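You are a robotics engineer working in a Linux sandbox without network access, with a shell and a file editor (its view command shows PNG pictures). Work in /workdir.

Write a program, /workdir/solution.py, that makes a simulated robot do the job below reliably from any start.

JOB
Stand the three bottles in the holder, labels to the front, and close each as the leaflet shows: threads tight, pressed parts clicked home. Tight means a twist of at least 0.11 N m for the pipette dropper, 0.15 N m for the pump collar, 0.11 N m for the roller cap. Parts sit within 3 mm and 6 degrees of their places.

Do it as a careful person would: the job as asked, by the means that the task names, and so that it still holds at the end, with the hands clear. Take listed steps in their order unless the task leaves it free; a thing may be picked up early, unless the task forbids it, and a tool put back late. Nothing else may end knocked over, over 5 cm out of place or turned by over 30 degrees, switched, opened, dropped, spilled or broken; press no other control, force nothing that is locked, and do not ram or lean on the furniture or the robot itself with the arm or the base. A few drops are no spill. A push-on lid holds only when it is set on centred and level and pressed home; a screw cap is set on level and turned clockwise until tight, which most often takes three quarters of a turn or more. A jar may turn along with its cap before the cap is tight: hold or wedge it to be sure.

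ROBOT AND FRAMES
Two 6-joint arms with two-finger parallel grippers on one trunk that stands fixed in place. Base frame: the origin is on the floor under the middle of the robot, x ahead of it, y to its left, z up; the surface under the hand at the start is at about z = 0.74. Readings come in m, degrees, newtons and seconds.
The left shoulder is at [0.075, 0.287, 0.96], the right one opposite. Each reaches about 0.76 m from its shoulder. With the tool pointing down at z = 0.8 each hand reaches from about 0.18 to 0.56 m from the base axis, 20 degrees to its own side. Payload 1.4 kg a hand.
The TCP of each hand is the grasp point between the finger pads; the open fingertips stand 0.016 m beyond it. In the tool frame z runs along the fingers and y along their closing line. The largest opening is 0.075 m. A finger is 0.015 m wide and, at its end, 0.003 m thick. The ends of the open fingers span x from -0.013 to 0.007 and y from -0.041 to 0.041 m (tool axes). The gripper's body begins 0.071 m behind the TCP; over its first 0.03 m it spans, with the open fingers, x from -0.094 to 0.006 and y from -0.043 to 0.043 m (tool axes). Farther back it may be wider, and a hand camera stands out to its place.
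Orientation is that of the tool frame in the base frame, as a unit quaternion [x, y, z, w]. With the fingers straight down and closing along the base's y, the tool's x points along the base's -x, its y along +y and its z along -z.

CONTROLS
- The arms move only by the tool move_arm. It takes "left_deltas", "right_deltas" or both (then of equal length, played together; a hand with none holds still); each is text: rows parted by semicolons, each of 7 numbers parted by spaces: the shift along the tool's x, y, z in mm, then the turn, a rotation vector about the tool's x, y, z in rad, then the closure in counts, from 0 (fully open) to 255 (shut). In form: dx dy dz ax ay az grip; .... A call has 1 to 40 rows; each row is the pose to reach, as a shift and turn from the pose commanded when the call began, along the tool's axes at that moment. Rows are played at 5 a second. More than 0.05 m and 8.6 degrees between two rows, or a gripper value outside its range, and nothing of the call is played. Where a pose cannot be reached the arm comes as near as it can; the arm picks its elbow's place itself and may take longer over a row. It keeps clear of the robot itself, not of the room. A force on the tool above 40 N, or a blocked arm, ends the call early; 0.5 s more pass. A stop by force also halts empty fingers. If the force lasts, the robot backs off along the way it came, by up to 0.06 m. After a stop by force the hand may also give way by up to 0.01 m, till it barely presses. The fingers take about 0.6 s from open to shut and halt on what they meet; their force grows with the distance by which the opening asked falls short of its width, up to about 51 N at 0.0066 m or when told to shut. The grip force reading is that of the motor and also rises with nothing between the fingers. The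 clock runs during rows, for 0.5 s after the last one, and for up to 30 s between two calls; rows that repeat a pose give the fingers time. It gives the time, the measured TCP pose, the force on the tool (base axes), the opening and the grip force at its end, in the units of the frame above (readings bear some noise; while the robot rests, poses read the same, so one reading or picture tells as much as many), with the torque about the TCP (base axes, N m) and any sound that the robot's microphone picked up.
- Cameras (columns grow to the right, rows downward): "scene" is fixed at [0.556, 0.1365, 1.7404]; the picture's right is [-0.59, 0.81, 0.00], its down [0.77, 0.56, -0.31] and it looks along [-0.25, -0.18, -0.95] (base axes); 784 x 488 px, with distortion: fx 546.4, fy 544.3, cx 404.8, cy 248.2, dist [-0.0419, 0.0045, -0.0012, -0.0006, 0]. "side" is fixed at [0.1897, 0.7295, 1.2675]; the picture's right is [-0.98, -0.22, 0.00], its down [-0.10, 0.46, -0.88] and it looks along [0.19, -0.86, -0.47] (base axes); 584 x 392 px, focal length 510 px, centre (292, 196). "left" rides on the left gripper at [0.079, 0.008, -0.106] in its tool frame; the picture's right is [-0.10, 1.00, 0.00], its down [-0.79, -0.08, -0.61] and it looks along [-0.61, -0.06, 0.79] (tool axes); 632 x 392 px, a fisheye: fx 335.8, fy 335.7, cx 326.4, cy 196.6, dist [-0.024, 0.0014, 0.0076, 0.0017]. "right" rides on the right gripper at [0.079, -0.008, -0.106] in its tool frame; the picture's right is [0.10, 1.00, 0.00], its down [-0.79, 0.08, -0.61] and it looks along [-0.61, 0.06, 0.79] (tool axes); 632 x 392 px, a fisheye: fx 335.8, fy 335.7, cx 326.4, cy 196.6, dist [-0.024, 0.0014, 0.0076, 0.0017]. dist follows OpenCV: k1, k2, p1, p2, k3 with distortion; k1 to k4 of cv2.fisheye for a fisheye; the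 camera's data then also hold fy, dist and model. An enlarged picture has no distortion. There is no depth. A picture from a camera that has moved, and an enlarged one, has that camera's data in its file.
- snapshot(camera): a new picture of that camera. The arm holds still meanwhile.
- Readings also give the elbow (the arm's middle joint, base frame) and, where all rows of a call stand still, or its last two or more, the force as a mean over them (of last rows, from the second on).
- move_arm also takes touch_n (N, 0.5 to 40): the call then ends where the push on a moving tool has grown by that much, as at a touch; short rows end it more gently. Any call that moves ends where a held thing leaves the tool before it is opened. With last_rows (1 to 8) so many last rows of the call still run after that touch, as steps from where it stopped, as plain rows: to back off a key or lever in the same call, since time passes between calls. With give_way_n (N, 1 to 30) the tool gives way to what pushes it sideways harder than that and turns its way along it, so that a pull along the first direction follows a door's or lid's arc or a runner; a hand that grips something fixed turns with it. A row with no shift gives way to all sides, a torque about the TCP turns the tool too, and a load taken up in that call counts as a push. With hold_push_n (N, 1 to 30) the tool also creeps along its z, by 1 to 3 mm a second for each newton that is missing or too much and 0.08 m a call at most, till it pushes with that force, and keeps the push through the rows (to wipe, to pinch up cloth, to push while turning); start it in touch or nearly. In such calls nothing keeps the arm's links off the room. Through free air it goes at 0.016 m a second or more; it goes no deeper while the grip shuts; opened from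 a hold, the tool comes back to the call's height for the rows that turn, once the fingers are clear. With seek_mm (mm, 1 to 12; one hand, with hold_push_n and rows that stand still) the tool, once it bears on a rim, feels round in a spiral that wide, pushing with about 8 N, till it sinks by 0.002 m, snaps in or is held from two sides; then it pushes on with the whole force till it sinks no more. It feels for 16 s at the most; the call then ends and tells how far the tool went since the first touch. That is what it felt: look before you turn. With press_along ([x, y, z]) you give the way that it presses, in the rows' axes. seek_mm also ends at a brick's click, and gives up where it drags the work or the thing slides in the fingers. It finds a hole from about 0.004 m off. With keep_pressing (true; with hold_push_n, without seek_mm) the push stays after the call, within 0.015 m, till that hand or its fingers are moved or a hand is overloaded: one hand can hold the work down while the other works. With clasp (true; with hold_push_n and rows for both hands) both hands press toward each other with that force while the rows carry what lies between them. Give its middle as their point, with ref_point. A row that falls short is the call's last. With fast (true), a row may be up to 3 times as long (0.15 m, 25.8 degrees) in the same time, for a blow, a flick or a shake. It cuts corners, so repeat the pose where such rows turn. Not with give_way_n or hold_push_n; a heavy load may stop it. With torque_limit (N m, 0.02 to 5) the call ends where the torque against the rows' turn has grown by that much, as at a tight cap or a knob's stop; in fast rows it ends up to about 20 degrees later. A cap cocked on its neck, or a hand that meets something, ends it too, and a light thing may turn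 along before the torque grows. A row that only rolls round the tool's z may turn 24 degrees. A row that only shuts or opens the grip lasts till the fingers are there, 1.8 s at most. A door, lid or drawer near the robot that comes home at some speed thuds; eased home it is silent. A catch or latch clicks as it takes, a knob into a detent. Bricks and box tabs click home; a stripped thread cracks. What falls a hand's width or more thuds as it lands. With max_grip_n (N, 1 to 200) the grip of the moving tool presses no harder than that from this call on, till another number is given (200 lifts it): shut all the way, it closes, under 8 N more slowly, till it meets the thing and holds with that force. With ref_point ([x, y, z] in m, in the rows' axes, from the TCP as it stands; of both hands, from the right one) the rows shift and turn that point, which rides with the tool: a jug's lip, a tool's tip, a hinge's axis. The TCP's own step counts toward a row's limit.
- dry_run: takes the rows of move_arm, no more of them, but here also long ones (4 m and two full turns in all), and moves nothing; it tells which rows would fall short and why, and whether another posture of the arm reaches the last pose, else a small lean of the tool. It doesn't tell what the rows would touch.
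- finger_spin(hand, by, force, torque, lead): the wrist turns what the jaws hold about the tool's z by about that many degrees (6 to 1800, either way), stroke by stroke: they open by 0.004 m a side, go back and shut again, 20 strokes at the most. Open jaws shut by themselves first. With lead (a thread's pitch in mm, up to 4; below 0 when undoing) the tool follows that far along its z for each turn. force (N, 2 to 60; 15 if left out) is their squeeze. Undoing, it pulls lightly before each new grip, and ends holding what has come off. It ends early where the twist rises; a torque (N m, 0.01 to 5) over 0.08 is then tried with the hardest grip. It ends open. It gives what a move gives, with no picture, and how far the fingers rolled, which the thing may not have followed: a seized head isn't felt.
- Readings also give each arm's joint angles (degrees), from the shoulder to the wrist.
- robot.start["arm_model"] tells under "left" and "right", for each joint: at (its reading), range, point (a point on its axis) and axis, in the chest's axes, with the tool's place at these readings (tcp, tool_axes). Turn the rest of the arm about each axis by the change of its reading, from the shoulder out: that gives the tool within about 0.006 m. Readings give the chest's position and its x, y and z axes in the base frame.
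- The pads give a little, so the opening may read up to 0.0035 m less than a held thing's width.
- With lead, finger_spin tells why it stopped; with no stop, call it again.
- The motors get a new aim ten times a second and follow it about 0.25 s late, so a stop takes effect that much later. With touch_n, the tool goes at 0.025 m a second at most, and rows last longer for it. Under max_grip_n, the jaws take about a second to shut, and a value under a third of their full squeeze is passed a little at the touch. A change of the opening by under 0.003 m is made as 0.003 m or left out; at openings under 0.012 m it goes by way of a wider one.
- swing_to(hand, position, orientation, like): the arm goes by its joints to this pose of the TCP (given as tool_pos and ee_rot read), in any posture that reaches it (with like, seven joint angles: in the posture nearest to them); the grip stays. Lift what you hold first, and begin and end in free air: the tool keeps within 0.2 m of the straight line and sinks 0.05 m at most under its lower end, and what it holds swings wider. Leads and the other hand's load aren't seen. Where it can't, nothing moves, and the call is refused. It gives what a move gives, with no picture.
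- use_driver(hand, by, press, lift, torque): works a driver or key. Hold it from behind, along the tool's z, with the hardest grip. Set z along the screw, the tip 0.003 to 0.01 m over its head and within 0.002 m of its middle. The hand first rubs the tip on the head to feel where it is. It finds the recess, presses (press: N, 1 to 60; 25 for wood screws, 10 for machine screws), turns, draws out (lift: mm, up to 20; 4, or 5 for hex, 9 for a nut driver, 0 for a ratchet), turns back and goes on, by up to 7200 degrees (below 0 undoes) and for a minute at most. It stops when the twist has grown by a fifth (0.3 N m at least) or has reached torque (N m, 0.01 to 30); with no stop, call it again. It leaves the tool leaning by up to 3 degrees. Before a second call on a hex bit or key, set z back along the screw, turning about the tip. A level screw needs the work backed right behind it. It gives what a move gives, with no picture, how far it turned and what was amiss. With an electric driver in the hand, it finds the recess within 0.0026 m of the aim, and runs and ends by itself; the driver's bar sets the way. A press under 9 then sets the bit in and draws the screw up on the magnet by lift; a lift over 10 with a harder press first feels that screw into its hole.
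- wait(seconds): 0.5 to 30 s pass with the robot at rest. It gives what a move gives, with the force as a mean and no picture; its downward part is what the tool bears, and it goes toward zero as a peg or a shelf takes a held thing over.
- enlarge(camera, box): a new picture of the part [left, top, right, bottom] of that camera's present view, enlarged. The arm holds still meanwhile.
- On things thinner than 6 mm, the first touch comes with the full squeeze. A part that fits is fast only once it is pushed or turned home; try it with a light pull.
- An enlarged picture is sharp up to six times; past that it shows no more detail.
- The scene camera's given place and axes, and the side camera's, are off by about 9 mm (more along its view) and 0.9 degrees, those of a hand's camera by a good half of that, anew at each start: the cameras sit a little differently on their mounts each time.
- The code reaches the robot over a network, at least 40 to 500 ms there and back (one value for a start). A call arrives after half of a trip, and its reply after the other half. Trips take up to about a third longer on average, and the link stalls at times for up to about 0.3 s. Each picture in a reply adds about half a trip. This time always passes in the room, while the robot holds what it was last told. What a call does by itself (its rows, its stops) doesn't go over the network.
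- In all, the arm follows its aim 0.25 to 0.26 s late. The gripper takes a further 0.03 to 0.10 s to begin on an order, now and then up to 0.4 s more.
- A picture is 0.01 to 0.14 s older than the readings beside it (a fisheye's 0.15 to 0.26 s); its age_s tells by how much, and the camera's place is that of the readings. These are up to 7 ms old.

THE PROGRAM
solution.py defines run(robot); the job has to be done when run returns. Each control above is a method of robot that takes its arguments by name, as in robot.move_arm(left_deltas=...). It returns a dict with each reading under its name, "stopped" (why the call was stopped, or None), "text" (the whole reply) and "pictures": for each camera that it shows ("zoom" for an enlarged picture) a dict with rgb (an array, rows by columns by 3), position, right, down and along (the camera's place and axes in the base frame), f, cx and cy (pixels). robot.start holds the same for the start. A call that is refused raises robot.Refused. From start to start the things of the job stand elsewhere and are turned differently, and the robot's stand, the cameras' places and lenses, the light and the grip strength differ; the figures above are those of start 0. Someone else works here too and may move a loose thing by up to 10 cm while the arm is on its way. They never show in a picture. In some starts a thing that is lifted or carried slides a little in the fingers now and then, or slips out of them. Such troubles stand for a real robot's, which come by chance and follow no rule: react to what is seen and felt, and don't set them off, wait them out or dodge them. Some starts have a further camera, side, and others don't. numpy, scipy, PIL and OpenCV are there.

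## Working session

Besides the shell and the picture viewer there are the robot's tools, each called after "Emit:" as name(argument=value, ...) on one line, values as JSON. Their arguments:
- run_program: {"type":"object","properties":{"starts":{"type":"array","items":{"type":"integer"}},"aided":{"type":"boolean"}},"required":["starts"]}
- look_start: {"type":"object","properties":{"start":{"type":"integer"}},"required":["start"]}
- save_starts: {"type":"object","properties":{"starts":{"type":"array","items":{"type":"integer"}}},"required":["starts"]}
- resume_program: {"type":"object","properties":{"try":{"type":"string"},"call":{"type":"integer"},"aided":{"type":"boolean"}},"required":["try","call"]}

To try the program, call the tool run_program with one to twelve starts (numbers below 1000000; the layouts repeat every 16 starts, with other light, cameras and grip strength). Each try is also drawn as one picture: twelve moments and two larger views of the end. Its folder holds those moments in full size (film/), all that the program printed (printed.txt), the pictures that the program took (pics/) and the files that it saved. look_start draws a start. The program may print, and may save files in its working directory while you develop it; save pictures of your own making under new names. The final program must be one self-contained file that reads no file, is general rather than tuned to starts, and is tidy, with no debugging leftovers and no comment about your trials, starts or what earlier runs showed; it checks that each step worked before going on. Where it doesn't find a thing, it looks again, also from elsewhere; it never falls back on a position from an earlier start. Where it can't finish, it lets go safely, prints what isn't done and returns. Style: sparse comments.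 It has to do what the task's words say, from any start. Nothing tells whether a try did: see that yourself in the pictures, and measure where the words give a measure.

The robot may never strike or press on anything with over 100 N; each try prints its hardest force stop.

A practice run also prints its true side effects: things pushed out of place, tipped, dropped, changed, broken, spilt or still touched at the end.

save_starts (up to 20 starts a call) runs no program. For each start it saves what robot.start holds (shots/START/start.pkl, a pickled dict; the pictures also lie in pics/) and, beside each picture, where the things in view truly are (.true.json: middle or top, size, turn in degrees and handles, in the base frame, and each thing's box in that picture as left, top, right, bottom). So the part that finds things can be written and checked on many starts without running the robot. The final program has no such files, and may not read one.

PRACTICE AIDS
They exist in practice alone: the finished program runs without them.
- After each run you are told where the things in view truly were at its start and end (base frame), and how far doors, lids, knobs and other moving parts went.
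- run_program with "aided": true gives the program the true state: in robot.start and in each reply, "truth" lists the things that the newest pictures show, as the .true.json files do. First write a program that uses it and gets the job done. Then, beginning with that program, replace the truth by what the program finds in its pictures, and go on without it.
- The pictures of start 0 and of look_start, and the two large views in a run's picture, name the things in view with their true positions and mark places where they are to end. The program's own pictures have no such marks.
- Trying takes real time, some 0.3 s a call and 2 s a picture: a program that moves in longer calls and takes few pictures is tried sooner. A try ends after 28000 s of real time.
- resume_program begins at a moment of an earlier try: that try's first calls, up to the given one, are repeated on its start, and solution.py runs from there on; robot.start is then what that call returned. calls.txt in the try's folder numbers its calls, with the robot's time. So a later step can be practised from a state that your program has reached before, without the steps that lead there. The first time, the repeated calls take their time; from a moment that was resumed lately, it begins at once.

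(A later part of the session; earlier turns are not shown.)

```bash
cd /workdir && cat src/b_shapes.py src/c_vision.py
```

```text
# ---------------------------------------------------------------- solids
# A solid gives the points and tangents of the edges that an eye may see, and tells what lies in it.

def line_points(a, b, step, trim=0.0):
    a, b = np.asarray(a, float), np.asarray(b, float)
    length = norm(b - a)
    n = max(1, int(round(length / step)))
    s = trim + (np.arange(n) + 0.5) / n * (length - 2 * trim)
    t = (b - a) / length
    return a + s[:, None] * t, np.tile(t, (n, 1))


def stacked(pieces):
    pieces = list(pieces) or [(np.zeros((0, 3)), np.zeros((0, 3)))]
    return np.vstack([p for p, _ in pieces]), np.vstack([t for _, t in pieces])


def bounds(solid):
    """The middle and the radius of a ball round the solid."""
    if not hasattr(solid, "ball"):
        hull = solid.hull()
        middle = (hull.min(0) + hull.max(0)) / 2
        solid.ball = middle, float(np.linalg.norm(hull - middle, axis=1).max())
    return solid.ball


class Lathe:
    """A solid of revolution. Its outline is (r, z) pairs, anticlockwise; a third entry marks a smooth corner."""

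    def __init__(self, *outline):
        self.rz = np.array([p[:2] for p in outline], float)
        self.smooth = [len(p) > 2 for p in outline]
        d = np.roll(self.rz, -1, 0) - self.rz
        self.normals = unit(np.c_[d[:, 1], -d[:, 0]])
        self.foot = self.rz[:, 1].min() - 1
        cells = np.round((self.rz - [0, self.foot]) * 10).astype(np.int32)
        grid = np.zeros(cells.max(0)[::-1] + 10, np.uint8)
        cv2.fillPoly(grid, [cells], 1)
        self.grid = cv2.erode(grid, np.ones((5, 5), np.uint8)) > 0

    def inside(self, P):
        i = np.clip((P[..., 2] - self.foot) * 10 + 0.5, 0, self.grid.shape[0] - 1).astype(int)
        j = np.clip(np.hypot(P[..., 0], P[..., 1]) * 10 + 0.5, 0, self.grid.shape[1] - 1).astype(int)
        return self.grid[i, j]

    def edges(self, eye, step):
        out, away, toward = [], norm(eye[:2]) + 1e-9, bearing(eye)
        for i, (r, z) in enumerate(self.rz):
            if r > 0:
                n = max(10, int(2 * np.pi * r / step))
                a = toward + (np.arange(n) + 0.5) * 2 * np.pi / n
                if self.smooth[i]:
                    facing = [nr * (away * np.cos(a - toward) - r) + nz * (eye[2] - z)
                              for nr, nz in (self.normals[i - 1], self.normals[i])]
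                    a = a[facing[0] * facing[1] < 0]
                out.append((np.c_[r * np.cos(a), r * np.sin(a), z + 0 * a], np.c_[-np.sin(a), np.cos(a), 0 * a]))
            nr, nz = self.normals[i]
            r2, z2 = self.rz[(i + 1) % len(self.rz)]
            c = (nr * r - nz * (eye[2] - z)) / (nr * away) if nr > 0.1 else 2
            if abs(c) < 1 and np.hypot(r2 - r, z2 - z) > 0.5 * step:
                for a in toward + np.arccos(c) * np.array([-1, 1]):
                    out.append(line_points([r * np.cos(a), r * np.sin(a), z],
                                           [r2 * np.cos(a), r2 * np.sin(a), z2], step))
        return stacked(out)

    def hull(self):
        a = np.arange(12) * np.pi / 6
        return np.vstack([np.c_[r * np.cos(a), r * np.sin(a), z + 0 * a] for r, z in self.rz])

    def skin(self):
        rings = []
        for a, b in zip(self.rz, np.roll(self.rz, -1, 0)):
            for r, z in np.linspace(a, b, int(norm(b - a) / 5) + 1, endpoint=False):
                t = np.linspace(0, 2 * np.pi, int(1.5 * r) + 1, endpoint=False)
                rings.append(np.c_[r * np.cos(t), r * np.sin(t), z + 0 * t])
        return np.vstack(rings)


class Box:
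    """A box; with rounded edges only its outline is seen."""

    def __init__(self, low, high, radius=0.0):
        self.middle = (np.array(low, float) + high) / 2
        self.half = np.array(high, float) - self.middle - radius
        self.radius = radius

    def depth(self, P):
        d = np.abs(P - self.middle) - self.half
        if not self.radius:
            return -d.max(-1)
        return self.radius - np.linalg.norm(np.maximum(d, 0), axis=-1)

    def inside(self, P):
        return self.depth(P) > 0.1

    def edges(self, eye, step):
        out, axes = [], np.eye(3)
        for k in np.flatnonzero(self.half > 0.5):
            i, j = (k + 1) % 3, (k + 2) % 3
            for si, sj in ((1, 1), (1, -1), (-1, 1), (-1, -1)):
                if (si < 0 and not self.half[i]) or (sj < 0 and not self.half[j]):
                    continue
                p = self.middle + si * self.half[i] * axes[i] + sj * self.half[j] * axes[j]
                if self.radius:
                    v = eye - p
                    turn = np.arccos(min(1.0, self.radius / np.hypot(v[i], v[j])))
                    a = wrap(np.arctan2(sj * v[j], si * v[i]) + np.array([-turn, turn]))
                    a = a[(a >= 0) & (a <= np.pi / 2)]
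                    if not len(a):
                        continue
                    p = p + self.radius * (si * np.cos(a[0]) * axes[i] + sj * np.sin(a[0]) * axes[j])
                out.append(line_points(p - self.half[k] * axes[k], p + self.half[k] * axes[k], step, 0.4))
        return stacked(out)

    def hull(self):
        signs = np.array([[x, y, z] for x in (-1, 1) for y in (-1, 1) for z in (-1, 1)])
        return self.middle + signs * (self.half + self.radius)

    def skin(self):
        half = self.half + self.radius
        P = np.stack(np.meshgrid(*(np.linspace(-1, 1, int(h / 4) + 2) for h in half)), -1).reshape(-1, 3)
        return self.middle + P[np.abs(P).max(1) == 1] * half


class Union:
    """Solids, each at a pose of its own if one is given, less some box-shaped hollows."""

    def __init__(self, *members, hollows=()):
        self.members = [m if isinstance(m, tuple) else (m, np.eye(4)) for m in members]
        self.hollows = hollows

    def inside(self, P):
        hit = np.zeros(P.shape[:-1], bool)
        for solid, T in self.members:
            hit |= solid.inside(apply(inv(T), P))
        for hollow in self.hollows:
            hit &= hollow.depth(P) < -0.1
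        return hit

    def edges(self, eye, step):
        out = [hollow.edges(eye, step) for hollow in self.hollows]
        for solid, T in self.members:
            P, t = solid.edges(apply(inv(T), eye), step)
            out.append((apply(T, P), t @ T[:3, :3].T))
        return stacked(out)

    def hull(self):
        return np.vstack([apply(T, solid.hull()) for solid, T in self.members])

    def skin(self):
        return np.vstack([apply(T, solid.skin()) for solid, T in self.members])


class Fingers:
    """Both fingers in the tool's frame, at an opening."""

    # Corners of one finger, with y counted from its tip's inner face.
    OUTER = np.array([[6.12, 3.11, 14.28], [6.12, 7.82, -12.04], [6.12, 24.03, -51.0]])
    BACK = np.array([[-13.46, -0.1, 6.12], [-47.12, 1.96, -30.6]])
    TIP = np.array([[6.12, 0.0, 15.81], [6.12, 2.55, 15.81]])

    def __init__(self, width, margin=0.0):
        self.margin = margin
        self.width = 1.02 * width

    def inside(self, P):
        x, y, z = P[..., 0], np.abs(P[..., 1]) - self.width / 2, P[..., 2]
        outer = np.interp(z, self.OUTER[::-1, 2], self.OUTER[::-1, 1])
        inner = np.interp(z, self.BACK[::-1, 2], self.BACK[::-1, 1])
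        back = np.interp(z, [-55, -30, 16], [-94, -48, -6])
        m = self.margin - 0.3
        finger = (y > inner - min(m, 0.1)) & (y < outer + m) & (x > back - 1.4 * m) & (z < self.TIP[0, 2] + m)
        body = (z < -60 + m) & (x > -94 - m) & (np.abs(P[..., 1]) < np.maximum(43, self.width / 2 + 22) + m)
        return (finger | body) & (x < self.OUTER[0, 0] + m)

    def edges(self, eye, step):
        lines = [self.OUTER[:2], self.OUTER[1:], self.BACK, self.TIP]
        gap = np.array([0, self.width / 2, 0])
        return stacked(line_points((a + gap) * [1, s, 1], (b + gap) * [1, s, 1], step * share, trim)
                       for (a, b), share, trim in zip(lines, (1, 1.5, 2, 0.15), (2, 3, 2, 0.7)) for s in (-1, 1))

    def hull(self):
        return Box([-46, -self.width / 2 - 24, -50], [6, self.width / 2 + 24, 16]).hull()
# ---------------------------------------------------------------- seeing

RAY_STEPS = np.cumsum(0.4 * 1.075 ** np.arange(48))


class Fit:
    """A pose in the camera's frame, what the picture tells of it, and the share of its edges that were found,
    in all and on its weakest side."""

    def __init__(self, T, info, hits, outward):
        self.T, self.info, self.count = T, info, len(hits)
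        self.support = float(hits.sum() / max(self.count, 1))
        sides = np.arange(8) * np.pi / 4
        weights = np.maximum(outward @ [np.cos(sides), np.sin(sides)], 0) ** 6
        shares = (hits @ weights + 0.3) / (weights.sum(0) + 1)
        self.weakest = float(shares[weights.sum(0) > 2].min(initial=self.support))


class View:
    """An undistorted picture. Poses that its methods take are in the camera's frame."""

    def __init__(self, rgb, f, centre):
        self.rgb, self.f, self.centre = np.asarray(rgb, np.float32), f, centre
        self.size = np.array(self.rgb.shape[1::-1])
        self.maps = {}
        self.soft = cv2.GaussianBlur(self.rgb, (0, 0), 1.0)
        self.gx = cv2.Sobel(self.soft, cv2.CV_32F, 1, 0, scale=0.125)
        self.gy = cv2.Sobel(self.soft, cv2.CV_32F, 0, 1, scale=0.125)
        self.slope = np.sqrt((self.gx ** 2 + self.gy ** 2).sum(2))
        self.grain = max(0.35, float(np.percentile(self.slope[::4, ::4], 40)))

    def reduced(self, k):
        """The picture k times smaller, in which only strong edges count."""
        if k > 1 and -k not in self.maps:
            w, h = self.size // k
            rgb = self.rgb[:h * k, :w * k].reshape(h, k, w, k, 3).mean((1, 3))
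            small = View(rgb, self.f / k, (self.centre + 0.5) / k - 0.5)
            small.grain = max(small.grain, 0.005 * float(np.percentile(rgb, 80)))
            self.maps[-k] = small
        return self.maps.get(-k, self)

    def project(self, P):
        return P[..., :2] / np.maximum(P[..., 2:], 1.0) * self.f + self.centre

    def on_level(self, camera, uv, z):
        d = np.c_[(uv - self.centre) / self.f, np.ones(len(uv))] @ camera[:3, :3].T
        return camera[:3, 3] + d * (z - camera[2, 3]) / np.minimum(d[:, 2:], -1e-6)

    def shows(self, uv, border=4):
        return ((uv > border) & (uv < self.size - 1 - border)).all(-1)

    def sample(self, image, uv):
        uv = np.asarray(uv, np.float32)
        flat = uv.reshape(len(uv), -1, 2)
        got = cv2.remap(image, flat[..., 0], flat[..., 1], cv2.INTER_LINEAR, borderMode=cv2.BORDER_REPLICATE)
        return got.reshape(uv.shape[:-1] + image.shape[2:])

    def hidden(self, P, blockers):
        hit, rays = np.zeros(len(P), bool), unit(P)
        for solid, T in blockers:
            middle, radius = bounds(solid)
            ahead = ((P - apply(T, middle)) * rays).sum(1)
            near = (np.linalg.norm(np.cross(rays, apply(T, middle)), axis=1) < radius) & (ahead > -radius) & ~hit
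            if near.any():
                ahead = ahead[near, None]
                steps = np.where(ahead > radius, ahead + np.linspace(-radius, radius, len(RAY_STEPS)), RAY_STEPS)
                hit[near] = solid.inside(apply(inv(T), P[near, None] - rays[near, None] * steps[..., None])).any(1)
        return hit

    def visible_edges(self, solid, T, blockers=(), gap=5.0, whole=False):
        P, t = solid.edges(inv(T)[:3, 3], gap * norm(T[:3, 3]) / self.f)
        Q = apply(T, P)
        keep = (self.shows(self.project(Q)) | whole) & (Q[:, 2] > 20)
        keep &= np.linalg.norm(np.cross(unit(Q), t @ T[:3, :3].T), axis=1) > 0.25
        keep[keep] = ~self.hidden(Q[keep], [(solid, T), *blockers])
        return P[keep], t[keep]

    def outline(self, P, t, T):
        Q = apply(T, P)
        uv = self.project(Q)
        along = unit(self.project(Q + 0.05 * t @ T[:3, :3].T) - uv)
        return Q, uv, np.c_[-along[:, 1], along[:, 0]]

    def nearest_edges(self, uv, n, reach):
        """Along each normal: the offset of the likeliest edge, and how clear that edge is."""
        s = np.arange(-reach - 1, reach + 1.01, 0.5)
        at = uv[:, None] + s[:, None] * n[:, None]
        side = np.c_[n[:, 1], -n[:, 0]][:, None]
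        gx = sum(self.sample(self.gx, at + k * side) for k in (-1.5, 0, 1.5)) / 3
        gy = sum(self.sample(self.gy, at + k * side) for k in (-1.5, 0, 1.5)) / 3
        nx, ny = n[:, 0, None, None], n[:, 1, None, None]
        across = np.linalg.norm(gx * nx + gy * ny, axis=2)
        askew = np.linalg.norm(gy * nx - gx * ny, axis=2)
        a, b, c = across[:, :-4], across[:, 2:-2], across[:, 4:]
        peak = (b >= across[:, 1:-3]) & (b > across[:, 3:-1]) & (askew[:, 2:-2] < 0.5 * b)
        clear = np.where(peak, b ** 2 / (b ** 2 + (3 * self.grain) ** 2), 0)
        best = (clear * b ** 0.25 * np.exp(-0.7 * (s[2:-2] / reach) ** 2)).argmax(1)
        rows = np.arange(len(uv))
        a, b, c = a[rows, best], b[rows, best], c[rows, best]
        shift = np.clip(0.5 * (c - a) / np.maximum(2 * b - a - c, 1e-6), -0.6, 0.6)
        return s[2:-2][best] + shift, clear[rows, best]

    def refine(self, solid, T, prior, mean=None, blockers=(), reach=6.0, gap=4.0):
        """Moves the solid until its edges lie on those of the picture."""
        mean = T if mean is None else mean
        for k, r in enumerate(np.r_[np.geomspace(reach, 2.0, 6), 2.0]):
            if k % 3 == 0:
                P, t = self.visible_edges(solid, T, blockers, gap)
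            if len(P) < 8:
                return Fit(T, np.zeros((6, 6)), np.zeros(0), np.zeros((0, 2)))
            Q, uv, n = self.outline(P, t, T)
            off, clear = self.nearest_edges(uv, n, r)
            g = np.c_[n, -(n * Q[:, :2]).sum(1) / Q[:, 2]] * self.f / Q[:, 2:] @ T[:3, :3]
            J = np.c_[g, np.cross(P, g)]
            pull, x = twist(inv(T) @ mean), np.zeros(6)
            for scale in (r / 2, r / 3, r / 4):
                w = clear / (1 + ((off - J @ x) / scale) ** 2) ** 2 * min(1.0, 40 / len(P)) / (0.15 * r) ** 2
                info = J.T @ (w[:, None] * J)
                x = np.linalg.solve(info + prior, J.T @ (w * off) + prior @ pull)
            T = T @ from_twist(x)
        outward = n * np.sign(((uv - uv.mean(0)) * n).sum(1))[:, None]
        near = np.clip(0.2 * self.f / Q[:, 2], 0.8, 1.3)
        return Fit(T, info, clear * np.exp(-0.5 * ((off - J @ x) / near) ** 2), outward)

    def edge_maps(self, slack):
        """For each of twelve directions: how clear an edge lies within slack pixels."""
        if slack not in self.maps:
            xx, xy, yy = (self.gx ** 2).sum(2), (self.gx * self.gy).sum(2), (self.gy ** 2).sum(2)
            total = xx + yy + 1e-6
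            clear = total / (total + (4 * self.grain) ** 2 + 0.5 * cv2.GaussianBlur(total, (0, 0), 2.5))
            disc = cv2.getStructuringElement(cv2.MORPH_ELLIPSE, (2 * slack + 1,) * 2)
            maps = []
            for a in np.arange(12) * np.pi / 12:
                c, s = np.float32(np.cos(a)), np.float32(np.sin(a))
                share = np.square(np.square(np.square((xx * c * c + 2 * xy * c * s + yy * s * s) / total)))
                m = cv2.GaussianBlur(cv2.dilate(clear * share, disc), (0, 0), 0.5 * slack + 0.3)
                m[[0, -1]] = m[:, [0, -1]] = 0.15
                maps.append(m)
            self.maps[slack] = np.array(maps)
        return self.maps[slack]

    def match(self, solid, T, shifts, slack, blockers=(), most=120, whole=False):
        """How well the solid's edges agree with the picture for each of many shifts of it."""
        P, t = self.visible_edges(solid, T, blockers, max(4.0, 4 * bounds(solid)[1] * self.f / norm(T[:3, 3]) / most), whole)
        if len(P) < 8:
            return np.zeros(len(shifts))
        some = np.unique(np.linspace(0, len(P) - 1, most).astype(int))
        Q, _, n = self.outline(P[some], t[some], T)
        which = np.round(np.arctan2(n[:, 1], n[:, 0]) * 12 / np.pi).astype(int) % 12
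        uv = np.clip(self.project(Q + shifts[:, None]) + 0.5, 0, self.size - 1).astype(int)
        return self.edge_maps(slack)[which, uv[..., 1], uv[..., 0]].mean(1)

    def search(self, solid, T, cov, blockers=(), tries=3):
        """Fits the solid at the places that match best among those that the covariance allows."""
        middle, radius = bounds(solid)
        centre = apply(T, middle)
        ray, pixel = unit(centre), centre[2] / self.f
        side = unit(np.cross([0, 1, 0], ray))
        axes = np.array([side, np.cross(ray, side), ray])
        A = axes @ T[:3, :3] @ adjoint(pose(-middle))[:3]
        S = A @ cov @ A.T
        slope = np.linalg.solve(S[:2, :2], S[:2, 2])
        within = 3.5 * np.sqrt(np.diag(S)[:2]) + 2.0
        slack = int(np.clip(round(within.max() / pixel / 25), 1, 4))
        step = max(1.5 * slack * pixel, within.max() / 30)
        deep = step * norm(centre) / radius
        grid = np.stack(np.meshgrid(*(np.arange(-int(w / s), int(w / s) + 1) * s for w, s in (
            (within[0], step), (within[1], step), (3 * np.sqrt(S[2, 2] - slope @ S[:2, 2]), deep)))), -1)
        grid[..., 2] += grid[..., :2] @ slope
        shifts = grid.reshape(-1, 3) @ axes
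        values, ways = np.linalg.eigh(cov[3:, 3:] * ([[1, 1, 0], [1, 1, 0], [0, 0, 0]] if isinstance(solid, Lathe) else 1))
        turns = [np.zeros(3)]
        for sigma, way in zip(np.sqrt(values[1:]), ways.T[1:]):
            n = min(2, int(sigma * radius / pixel / (3 + 2 * slack)))
            turns = [v + way * k * 2 * sigma / (n + 0.5) for v in turns for k in range(-n, n + 1)]
        starts = [T @ turned(np.eye(4), v, middle) for v in turns]
        score = np.array([self.match(solid, start, shifts, slack, blockers).reshape(grid.shape[:3]) for start in starts])
        tops = np.flatnonzero((score == ndimage.maximum_filter(score, (1, 3, 3, 3))) & (score >= 0.85 * score.max()))
        tops = tops[np.argsort(-score.ravel()[tops])[:tries]]
        prior = np.linalg.inv(2 * cov)
        fits = [self.refine(solid, shifted(starts[i // len(shifts)], shifts[i % len(shifts)]), prior, T, blockers, 4.0 + slack)
                for i in tops]
        return max(fits, key=lambda fit: fit.support)


def as_view(picture):
    return View(picture["rgb"], float(picture["f"]), np.array([picture["cx"], picture["cy"]]) - 0.5)


def camera_pose(picture):
    axes = np.array([picture["right"], picture["down"], picture["along"]], float).T
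    return pose(np.array(picture["position"], float) * 1000, Rotation.from_matrix(axes).as_matrix())
```

```bash
cd /workdir && cat exp/dev.py; cat exp/r1.py; cat tools/lib.py tools/mv.py tools/ins.py
```

```text
import base64, zlib, traceback
NAMES={'capping holder':'holder','dropper show bottle':'brown bottle','spray show bottle':'green bottle','roller show bottle':'blue bottle','spray pump':'pump','neck wiper':'wiper','pipette dropper':'dropper','pump collar':'collar','spray button':'button','spray cover':'cover','roller ball':'ball','roller cap':'cap','closure tray':'rack','show bottle tray':'white tray'}
DBG['truth']={}
def TRUTH(n):
    t=DBG['truth'].get(n)
    return '' if t is None else '<%s %s y%d t%d>'%(n[:6],np.round(np.r_[t['centre'][:2],t['foot_top_z']]*1000).astype(int),t['yaw'],t['tilt'])
def truepose(t):
    n=NAMES[t['name']];c=np.array(t['centre'])*1000;R=rot_z(t['yaw']*DEG)
    if n=='holder': return pose([*c[:2],740],R)@pose([0,2,0])
    if n=='rack': return pose([*c[:2],744],R)@pose([0,72,0])
    if n=='white tray': return pose([*c[:2],744],R)
    if n=='dropper' and t['tilt']>30: return pose(c,rot_z((t['yaw']-90)*DEG)@rot([0,t['tilt']*DEG,0]))@pose([0,0,-49.5])
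    return pose([*c[:2],808 if n=='pump' else 744],R)
def from_truth(cell):
    for n,t in DBG['truth'].items():
        th=cell.things[n];th.known=True;th.put(cell.belief.room,truepose(t),doubt(1.5,.1,.1,.7) if n!='dropper' else doubt(2,2,3,0))
SKIP=('belief','cell','robot','solid','skin','hull','at','things','arms','frames','seats','holder')
def _enc(cell,v):
    if isinstance(v,(Frame,Size)): return('@f',cell.belief.frames.index(v))
    if isinstance(v,Arm): return('@a',cell.arms.index(v))
    if isinstance(v,Grasp): return('#g',cell.arms.index(v.arm),v.part.name,HOLDS[v.part.name].index(v.hold),v.spin,v.lean)
    return v
def _dec(cell,v):
    if isinstance(v,tuple) and len(v)==2 and isinstance(v[0],str) and v[0][0]=='@': return (cell.belief.frames if v[0]=='@f' else cell.arms)[v[1]]
    if isinstance(v,tuple) and len(v)==6 and v[0]=='#g': return Grasp(cell.arms[v[1]],cell.things[v[2]],HOLDS[v[2]][v[3]],v[4],v[5])
    return v
def state(cell):
    def d(o):
        o=dict(vars(o))
        if 'chain' in o: o['chain']=vars(o['chain'])
        if 'lens' in o: o['lens']={k:v for k,v in o['lens'].items() if k!='rgb'}
        return {k:_enc(cell,v) for k,v in o.items() if k not in SKIP}
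    return dict(objs=[d(o) for o in[cell]+cell.arms+cell.belief.frames],cov=cell.belief.cov)
def restore(cell,S):
    fr=cell.belief.frames
    if len(S['objs'])<len(fr)+3:
        k=fr.index(cell.things['white tray']);new=fr[k:k+4];del fr[k:k+4];fr+=new;at=0
        for f in fr: n=f.at.stop-f.at.start;f.at=slice(at,at+n);at+=n
        cell.belief.cov[-14:]=cell.belief.cov[:,-14:]=0;cell.belief.cov[-1,-1]=cell.belief.cov[-8,-8]=4e-4
    for o,d in zip([cell]+cell.arms+cell.belief.frames,S['objs']):
        for k,v in d.items():
            if k=='chain': c=Chain.__new__(Chain);vars(c).update(v);v=c
            if k=='lens': v=dict(v,rgb=np.zeros((392,632,3),np.uint8))
            if k!='held': setattr(o,k,_dec(cell,v))
    n=len(S['cov']);cell.belief.cov[:n,:n]=S['cov']
def MARK(tag):
    dbg('=====',tag,'t=%.0f'%DBG.get('clock',0),'real %.0f'%(time.time()-DBG['t0']));dump('mark',(tag,zlib.compress(pickle.dumps(state(DBG['cell'])))))
_call=Cell.call
def _logged(self,name,**k):
    DBG['calls']+=1;r=_call(self,name,**k);DBG['cell']=self
    if r.get('clock') is not None: DBG['clock']=r['clock']
    for t in r.get('truth') or[]:
        if t['name'] in NAMES: DBG['truth'][NAMES[t['name']]]=t
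    extra=[l for l in r['text'].split('\n') if l and not l.startswith(('clock','left_','right_','chest','left joints','right joints','truth','stops so far'))]
    if name not in('enlarge','snapshot') and(extra or r['stopped']): dbg('  TEXT',str(extra)[:400])
    return r
Cell.call=_logged
def _flush():
    if DBG.get('pic') is not None:
        P=DBG['pic'];P['fits']=[(_name(s),T,g,[(_name(b),B) for b,B in bl]) for s,T,g,bl in DBG['draw']];dump('pic',P)
    DBG['pic']=None;DBG['draw']=[]
def _name(s):
    return('F',s.width/1.02,s.margin) if isinstance(s,Fingers) else([n for n in SHAPES if SHAPES[n] is s]+['?'])[0]
_view=as_view
def as_view(p):
    v=_view(p);_flush();DBG['npic']+=1;cv2.imwrite('p%03d.jpg'%DBG['npic'],np.asarray(p['rgb'])[:,:,::-1],[1,97,cv2.IMWRITE_JPEG_SAMPLING_FACTOR,cv2.IMWRITE_JPEG_SAMPLING_FACTOR_444])
    DBG['pic']=dict({k:v for k,v in p.items() if k!='rgb'},n=DBG['npic'],at=DBG['calls'],truth=dict(DBG['truth']),state=zlib.compress(pickle.dumps(state(DBG['cell']))) if DBG.get('keep') else None);dbg(' pic',DBG['npic'],'f %d'%p['f'])
    return v
def begin(robot):
    DBG['t0']=time.time()
    for t in robot.start.get('truth') or[]:
        if t['name'] in NAMES: DBG['truth'][NAMES[t['name']]]=t
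    if RESUME:
        calls,start,S=pickle.loads(base64.b64decode(RESUME));now=robot.start
        class R:
            def __getattr__(s,k): return start if k=='start' else getattr(robot,k)
        cell=Cell(R());cell.robot=robot;restore(cell,pickle.loads(zlib.decompress(S)));DBG['calls']=0;DBG['base']=calls;dump('start',start)
    else:
        cell=Cell(robot);dump('start',{k:({c:dict(p,rgb=p['rgb'][:1,:1]) for c,p in v.items()} if k=='pictures' else v) for k,v in robot.start.items()})
    DBG['cell']=cell
    return cell
def steps(cell,*todo):
    for tag,f in todo:
        MARK(tag)
        try: f()
        except Exception as e:
            dbg('FAILED',traceback.format_exc()[-700:]);print('FAILED',tag,repr(e));break
    MARK('end');_flush()
def run(robot):
    c=begin(robot);DBG['keep']=False
    rng=np.random.default_rng(int(abs(robot.start['left_tool_pos'][0])*1e4))
    def foot(p): return DBG['truth'][p.name]['foot_top_z'][0]*1000
    def bring(n):
        for _ in range(4):
            if not c.things[n].home: attempt(c,advance,c.things[n])
    def trials(name):
        part=c.things[name];seat=c.seats[name];home=seat.local.copy();play=seat.play
        while True:
            grasp,spot=plan_leg(c,part);pick(c,grasp);arm=grasp.arm
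            if spot is None: break
            put_down(c,arm,spot)
        carry_to(c,arm,seat.pose(seat.clear+22,choose_turn(c,arm,seat)[0]));c.look(arm,seat.mouth(),170,c.holder,seat.base)
        level=754+home[2,3]+seat.entry
        for k in range(7):
            r=rng.choice([1.5,2.5,3.5]);a=rng.uniform(0,6.3);P=rng.choice([2,4]);S=rng.choice([4,6])
            biased=shifted(home,[r*np.cos(a),r*np.sin(a),0])
            seat.local=biased;seat.play=1.3;turn,rise=choose_turn(c,arm,seat);c.clicked=False
            line_up(c,arm,seat,turn);swing_in(arm,seat,4);seat.local=home;look_at_mouth(c,arm,seat)
            o=[foot(part)-level];h=[seat.offset(part)[2]-seat.entry]
            if o[0]>-1.2: seat.assume_height(part,seat.entry-0.3,0.5)
            off=seat.offset(part)[:2];T0=arm.tool.pose()
            for aim in (biased,home,home):
                if o[-1]>-3:
                    seat.local=aim;rub(arm,seat,P,S);seat.local=home;h.append(seat.offset(part)[2]-seat.entry);look_at_mouth(c,arm,seat);o.append(foot(part)-level)
                    dbg('  rubbed',seat.offset(part),rotvec(arm.tool.pose()@inv(T0))/DEG,TRUTH(name),TRUTH(seat.base.name))
            dbg('TRIAL',name,'lean %.0f'%(grasp.lean/DEG),'r',r,'P',P,'S',S,'off %.1f'%norm(off),'true',np.array(o),'read',np.array(h),c.clicked)
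            if c.clicked: break
            arm.follow(arm.line(raised(arm.tool.pose(),seat.entry+12-seat.offset(part)[2]),6));look_at_mouth(c,arm,seat)
        seat.play=play
        if not c.clicked: set_in(c,arm,seat)
        press(c,arm,seat);leave_in(c,arm,seat);part.home=is_home(c,part)
    def safe(f):
        try: f()
        except Failed as e: dbg('TROUBLE',e);print(e);recover(c)
    steps(c,('survey',lambda:survey(c)),('blue',lambda:bring('blue bottle')),('ball',lambda:safe(lambda:trials('ball'))),('green',lambda:bring('green bottle')),('pump',lambda:bring('pump')),
       ('button',lambda:safe(lambda:trials('button'))),('brown',lambda:bring('brown bottle')),('wiper',lambda:safe(lambda:trials('wiper'))))
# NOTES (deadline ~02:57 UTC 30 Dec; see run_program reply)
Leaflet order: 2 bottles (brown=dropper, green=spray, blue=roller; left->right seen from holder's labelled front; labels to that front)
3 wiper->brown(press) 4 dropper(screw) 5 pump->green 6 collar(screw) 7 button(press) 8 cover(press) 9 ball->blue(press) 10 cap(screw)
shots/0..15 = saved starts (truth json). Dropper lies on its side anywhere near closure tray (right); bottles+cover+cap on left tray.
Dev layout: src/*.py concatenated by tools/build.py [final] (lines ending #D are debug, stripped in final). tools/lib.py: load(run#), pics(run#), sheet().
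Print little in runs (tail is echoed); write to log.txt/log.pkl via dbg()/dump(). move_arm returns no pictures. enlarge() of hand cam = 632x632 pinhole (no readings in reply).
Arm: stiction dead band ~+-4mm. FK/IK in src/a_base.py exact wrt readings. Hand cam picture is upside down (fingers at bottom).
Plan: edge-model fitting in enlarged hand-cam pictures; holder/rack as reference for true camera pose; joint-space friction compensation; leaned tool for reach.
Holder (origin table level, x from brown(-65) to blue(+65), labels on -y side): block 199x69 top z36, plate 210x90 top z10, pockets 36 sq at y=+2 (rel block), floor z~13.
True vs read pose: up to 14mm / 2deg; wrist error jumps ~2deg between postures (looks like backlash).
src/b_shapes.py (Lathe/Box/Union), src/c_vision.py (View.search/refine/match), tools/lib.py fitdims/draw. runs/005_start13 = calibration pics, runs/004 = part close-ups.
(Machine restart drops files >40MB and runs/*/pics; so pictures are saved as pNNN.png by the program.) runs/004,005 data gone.
Finger (tool frame): tip z=16, front edge x=+6, tip flat x -6..5, back edge 45deg, inner faces diverge 2.3deg toward base, thick 2.5 tip/6.5 at z-11/21 at z-50.
import pickle,glob,sys,cv2,numpy as np
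np.set_printoptions(precision=2,suppress=True,linewidth=200)
def rd(r):
    r=str(r)
    if '/' in r: return r
    a=r.split('.')
    return sorted(glob.glob('/workdir/runs/%03d_start%s'%(int(a[0]),a[1] if len(a)>1 else '*')))[0]
def load(r):
    o=[]
    with open(rd(r)+'/log.pkl','rb') as f:
        while 1:
            try:o.append(pickle.load(f))
            except EOFError:break
    return o
class Pic(dict):
    def __missing__(s,k):
        if k=='rgb': return cv2.imread(glob.glob(s['dir']+'/p%03d.*'%s['n'])[0])[:,:,::-1].copy()
        raise KeyError(k)
def pics(r): return [Pic(x,dir=rd(r),call=c) for k,c,x in load(r) if k=='pic']
def sheet(ims,cols,name,w=520,h=None,rgb=True):
    h=h or w;o=[]
    for i in ims:
        i=np.ascontiguousarray(i[:,:,::-1] if rgb else i);k=min(w/i.shape[1],h/i.shape[0])
        i=cv2.resize(i,(int(i.shape[1]*k),int(i.shape[0]*k)),interpolation=cv2.INTER_AREA if k<1 else cv2.INTER_CUBIC)
        c=np.zeros((h,w,3),np.uint8);c[:i.shape[0],:i.shape[1]]=i;o.append(c)
    while len(o)%cols: o.append(o[0]*0)
    cv2.imwrite('/workdir/v/'+name,np.vstack([np.hstack(o[i:i+cols]) for i in range(0,len(o),cols)]))
def src(*names,g=None):
    for n in names:
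        f=glob.glob('/workdir/src/%s_*.py'%n)[0]
        exec(compile(open(f).read(),f,'exec'),g)
def draw(v,items,k=1,blockers=(),crop=None):
    im=np.clip(v.rgb,0,255).astype(np.uint8)
    im=cv2.resize(im,None,fx=k,fy=k,interpolation=cv2.INTER_CUBIC);allp=[]
    for s,T in items:
        P,t=v.visible_edges(s,T,[b for b in list(items)+list(blockers) if b[1] is not T])
        if len(P)==0: continue
        Q,uv,n=v.outline(P,t,T);off,cl=v.nearest_edges(uv,n,2.0)
        for u,o,c in zip((uv+.5)*k-.5,off,cl):
            cv2.circle(im,(int(round(u[0])),int(round(u[1]))),1,(0,255,0) if c>.5 and abs(o)<.8 else (255,0,0),-1);allp.append(u)
    if crop is not None and allp:
        a=np.maximum(np.min(allp,0)-crop,0).astype(int);b=(np.max(allp,0)+crop).astype(int);im=im[a[1]:b[1],a[0]:b[0]]
    return im
def fitdims(G,make,x0,sig,obs,prior,rounds=3,reach=(4,3,2),gap=5,verbose=True):
    """obs: list of [view,T,mean,blockers]; refines dims and poses together (Schur complement)."""
    from scipy.spatial import cKDTree
    x=np.array(x0,float);x0=x.copy();sig=np.array(sig,float)
    for it in range(rounds*3):
        r=reach[min(it//3,len(reach)-1)];H=np.diag(1/sig**2);b=H@(x0-x);S=make(x);keep=[];res=[]
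        Sd=[make(x+0.05*np.eye(len(x))[j]) for j in range(len(x))]
        for o in obs:
            v,T,mean,bl=o[:4];pr=o[4] if len(o)>4 else prior
            P,t=v.visible_edges(S,T,bl,gap)
            if len(P)<8: continue
            Q,uv,n=v.outline(P,t,T);off,cl=v.nearest_edges(uv,n,r)
            g=np.c_[n,-(n*Q[:,:2]).sum(1)/Q[:,2]]*v.f/Q[:,2:]@T[:3,:3];J=np.c_[g,np.cross(P,g)];D=[]
            for s in Sd:
                P2,t2=s.edges(G['inv'](T)[:3,3],gap*np.linalg.norm(T[:3,3])/v.f);d,i=cKDTree(np.c_[P2,t2*3]).query(np.c_[P,t*3])
                e=P2[i]-P;tm=G['unit'](t+t2[i]);e-=tm*(e*tm).sum(1)[:,None];e[np.linalg.norm(e,axis=1)>.12]=0
                D.append((e*g).sum(1)/.05)
            D=np.array(D).T;w=cl/(1+(off/(r/3))**2)**2*min(1,60/len(P))/.3**2
            A=J.T@(w[:,None]*J)+pr;B=J.T@(w[:,None]*D);a=J.T@(w*off)+pr@G['twist'](G['inv'](T)@mean);Ai=np.linalg.inv(A)
            H+=D.T@(w[:,None]*D)-B.T@Ai@B;b+=D.T@(w*off)-B.T@Ai@a;keep.append((o,Ai,a,B));res.append((cl*np.exp(-.5*(off/.8)**2)).mean())
        dx=np.linalg.solve(H,b);x+=dx
        for o,Ai,a,B in keep:o[1]=o[1]@G['from_twist'](Ai@(a-B@dx))
    if verbose: print('dims',x,'\n  sd',np.sqrt(np.diag(np.linalg.inv(H))),'support',np.round(np.mean(res),3),np.round(np.min(res),3))
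    return x
def plots(panels,cols,name,w=260,h=220):
    """panels: list of (title,[(x,y,style,colour index)])"""
    C=[(200,0,0),(0,140,255),(0,160,0),(0,0,220),(180,0,180),(120,120,0),(0,0,0),(130,130,130)];ims=[]
    for title,ser in panels:
        im=np.full((h,w,3),255,np.uint8);X=np.concatenate([s[0] for s in ser]);Y=np.concatenate([s[1] for s in ser])
        x0,x1,y0,y1=X.min(),X.max()+1e-6,Y.min(),Y.max()+1e-6
        f=lambda x,y:(int(8+(x-x0)/(x1-x0)*(w-16)),int(h-18-(y-y0)/(y1-y0)*(h-38)))
        cv2.line(im,f(x0,0),f(x1,0),(200,)*3);cv2.line(im,f(0,y0),f(0,y1),(200,)*3);cv2.rectangle(im,(0,0),(w-1,h-1),(0,0,0))
        for x,y,st,c in ser:
            p=[f(a,b) for a,b in zip(x,y)]
            if '-' in st: cv2.polylines(im,[np.array(p)],False,C[c%8],1,cv2.LINE_AA)
            if 'o' in st:
                for q in p: cv2.circle(im,q,2,C[c%8],-1,cv2.LINE_AA)
        cv2.putText(im,title,(4,12),0,.42,(0,0,0),1,cv2.LINE_AA);cv2.putText(im,'x %.2f..%.2f  y %.2f..%.2f'%(x0,x1,y0,y1),(4,h-4),0,.42,(0,0,0),1,cv2.LINE_AA);ims.append(im)
    sheet(ims,cols,name,w,h,rgb=False)
def show(G,r,ns,name='a.jpg',cols=4,w=480,plain=False,crop=None):
    P={p['n']:p for p in pics(r)};ims=[];S=lambda n:G['Fingers'](*n[1:]) if isinstance(n,tuple) else G['SHAPES'][n]
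    for n in ns:
        p=P[n];v=G['as_view'](dict(p,rgb=p['rgb']));im=np.clip(v.rgb,0,255).astype(np.uint8)
        if not plain:
            for s,T,g,bl in p['fits']:
                if s=='?': continue
                Q,t=v.visible_edges(S(s),T,[(S(b),B) for b,B in bl],7)
                if len(Q)==0: continue
                _,uv,nn=v.outline(Q,t,T);off,cl=v.nearest_edges(uv,nn,2.0)
                for u,o,c in zip(uv,off,cl): cv2.circle(im,(int(round(u[0])),int(round(u[1]))),1,((0,255,0) if g else(255,255,0)) if c>.5 and abs(o)<.8 else (255,0,0),-1)
        im=np.ascontiguousarray(im[::-1,::-1] if im.shape[0]==im.shape[1] else im);cv2.putText(im,str(n),(5,28),0,1,(255,0,255),2);ims.append(im)
    sheet(ims,cols,name,w)
import sys; sys.path.insert(0,'/workdir')
from tools.lib import *
D=np.pi/180
for k,c,x in load(sys.argv[1]):
    if k=='move' and int(sys.argv[2])<=c<=int(sys.argv[3]):
        side,rows,q,F,Tq,w,opt,st=x
        print(c,side[0],len(rows),'q',q/D,'lag',(rows[-1]-q)/D,'F',F,'w %.0f'%w,'fast'*bool(opt.get('fast')),(st or'')[:40])
# per insertion: arm posture, line-up counts, landings
import sys,re; sys.path.insert(0,'/workdir')
from tools.lib import *
D=np.pi/180
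for r in sys.argv[1:]:
    M={c:x for k,c,x in load(r) if k=='move'};cur=None;out=[]
    for l in open(rd(r)+'/log.txt'):
        m=re.match(r'\[(\d+)\]',l)
        if not m: continue
        c=int(m.group(1))
        if '===== over' in l: cur=[l.split('over ')[1].split()[0],c,'',None];out.append(cur)
        elif cur and ' line up' in l: cur[2]+='.'
        elif cur and ' swung in' in l: cur[2]+='v';cur[3]=M[c][2]/D,M[c][0][0]
        elif cur and ' resting' in l: cur[2]+='R'
        elif cur and ' seek' in l: cur[2]+='s'
        elif cur and 'TROUBLE' in l: cur[2]+='!';cur=None
        elif cur and '  left ' in l: cur=None
    print(r,' | '.join('%s@%d %s %s'%(n,c,'' if q is None else '%s%d'%(q[1],q[0][2]),s) for n,c,s,q in out))
```

```bash
cd /workdir && grep -nE "=====|TROUBLE" runs/019_start39/log.txt | tail -22 | cut -c1-130
```

```text
771:[394] ===== over button t=810 real 1905
800:[410] ===== cover t=834 real 1968
821:[422] ===== held cover t=861 real 2009
828:[425] ===== over cover t=866 real 2021
848:[438] ===== ball t=882 real 2076
869:[450] ===== held ball t=908 real 2113
876:[453] ===== over ball t=913 real 2124
921:[476] ===== cap t=952 real 2218
934:[484] ===== held cap t=967 real 2243
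941:[487] ===== over cap t=971 real 2254
988:[506] TROUBLE the cap can't be seen over its seat
993:[519] ===== cap t=1043 real 2419
1025:[536] ===== held cap t=1094 real 2502
1028:[538] TROUBLE the cap isn't where it should be
1034:[549] ===== cap t=1126 real 2566
1051:[561] TROUBLE the cap isn't where it should be
1058:[573] ===== cap t=1186 real 2704
1061:[574] TROUBLE the left arm can't reach
1068:[586] ===== cap t=1220 real 2809
1071:[587] TROUBLE the left arm can't reach
1088:    if DBG['troubles']>=MAXTROUBLE: raise Enough()
1092:[599] ===== end t=1254 real 2904
```

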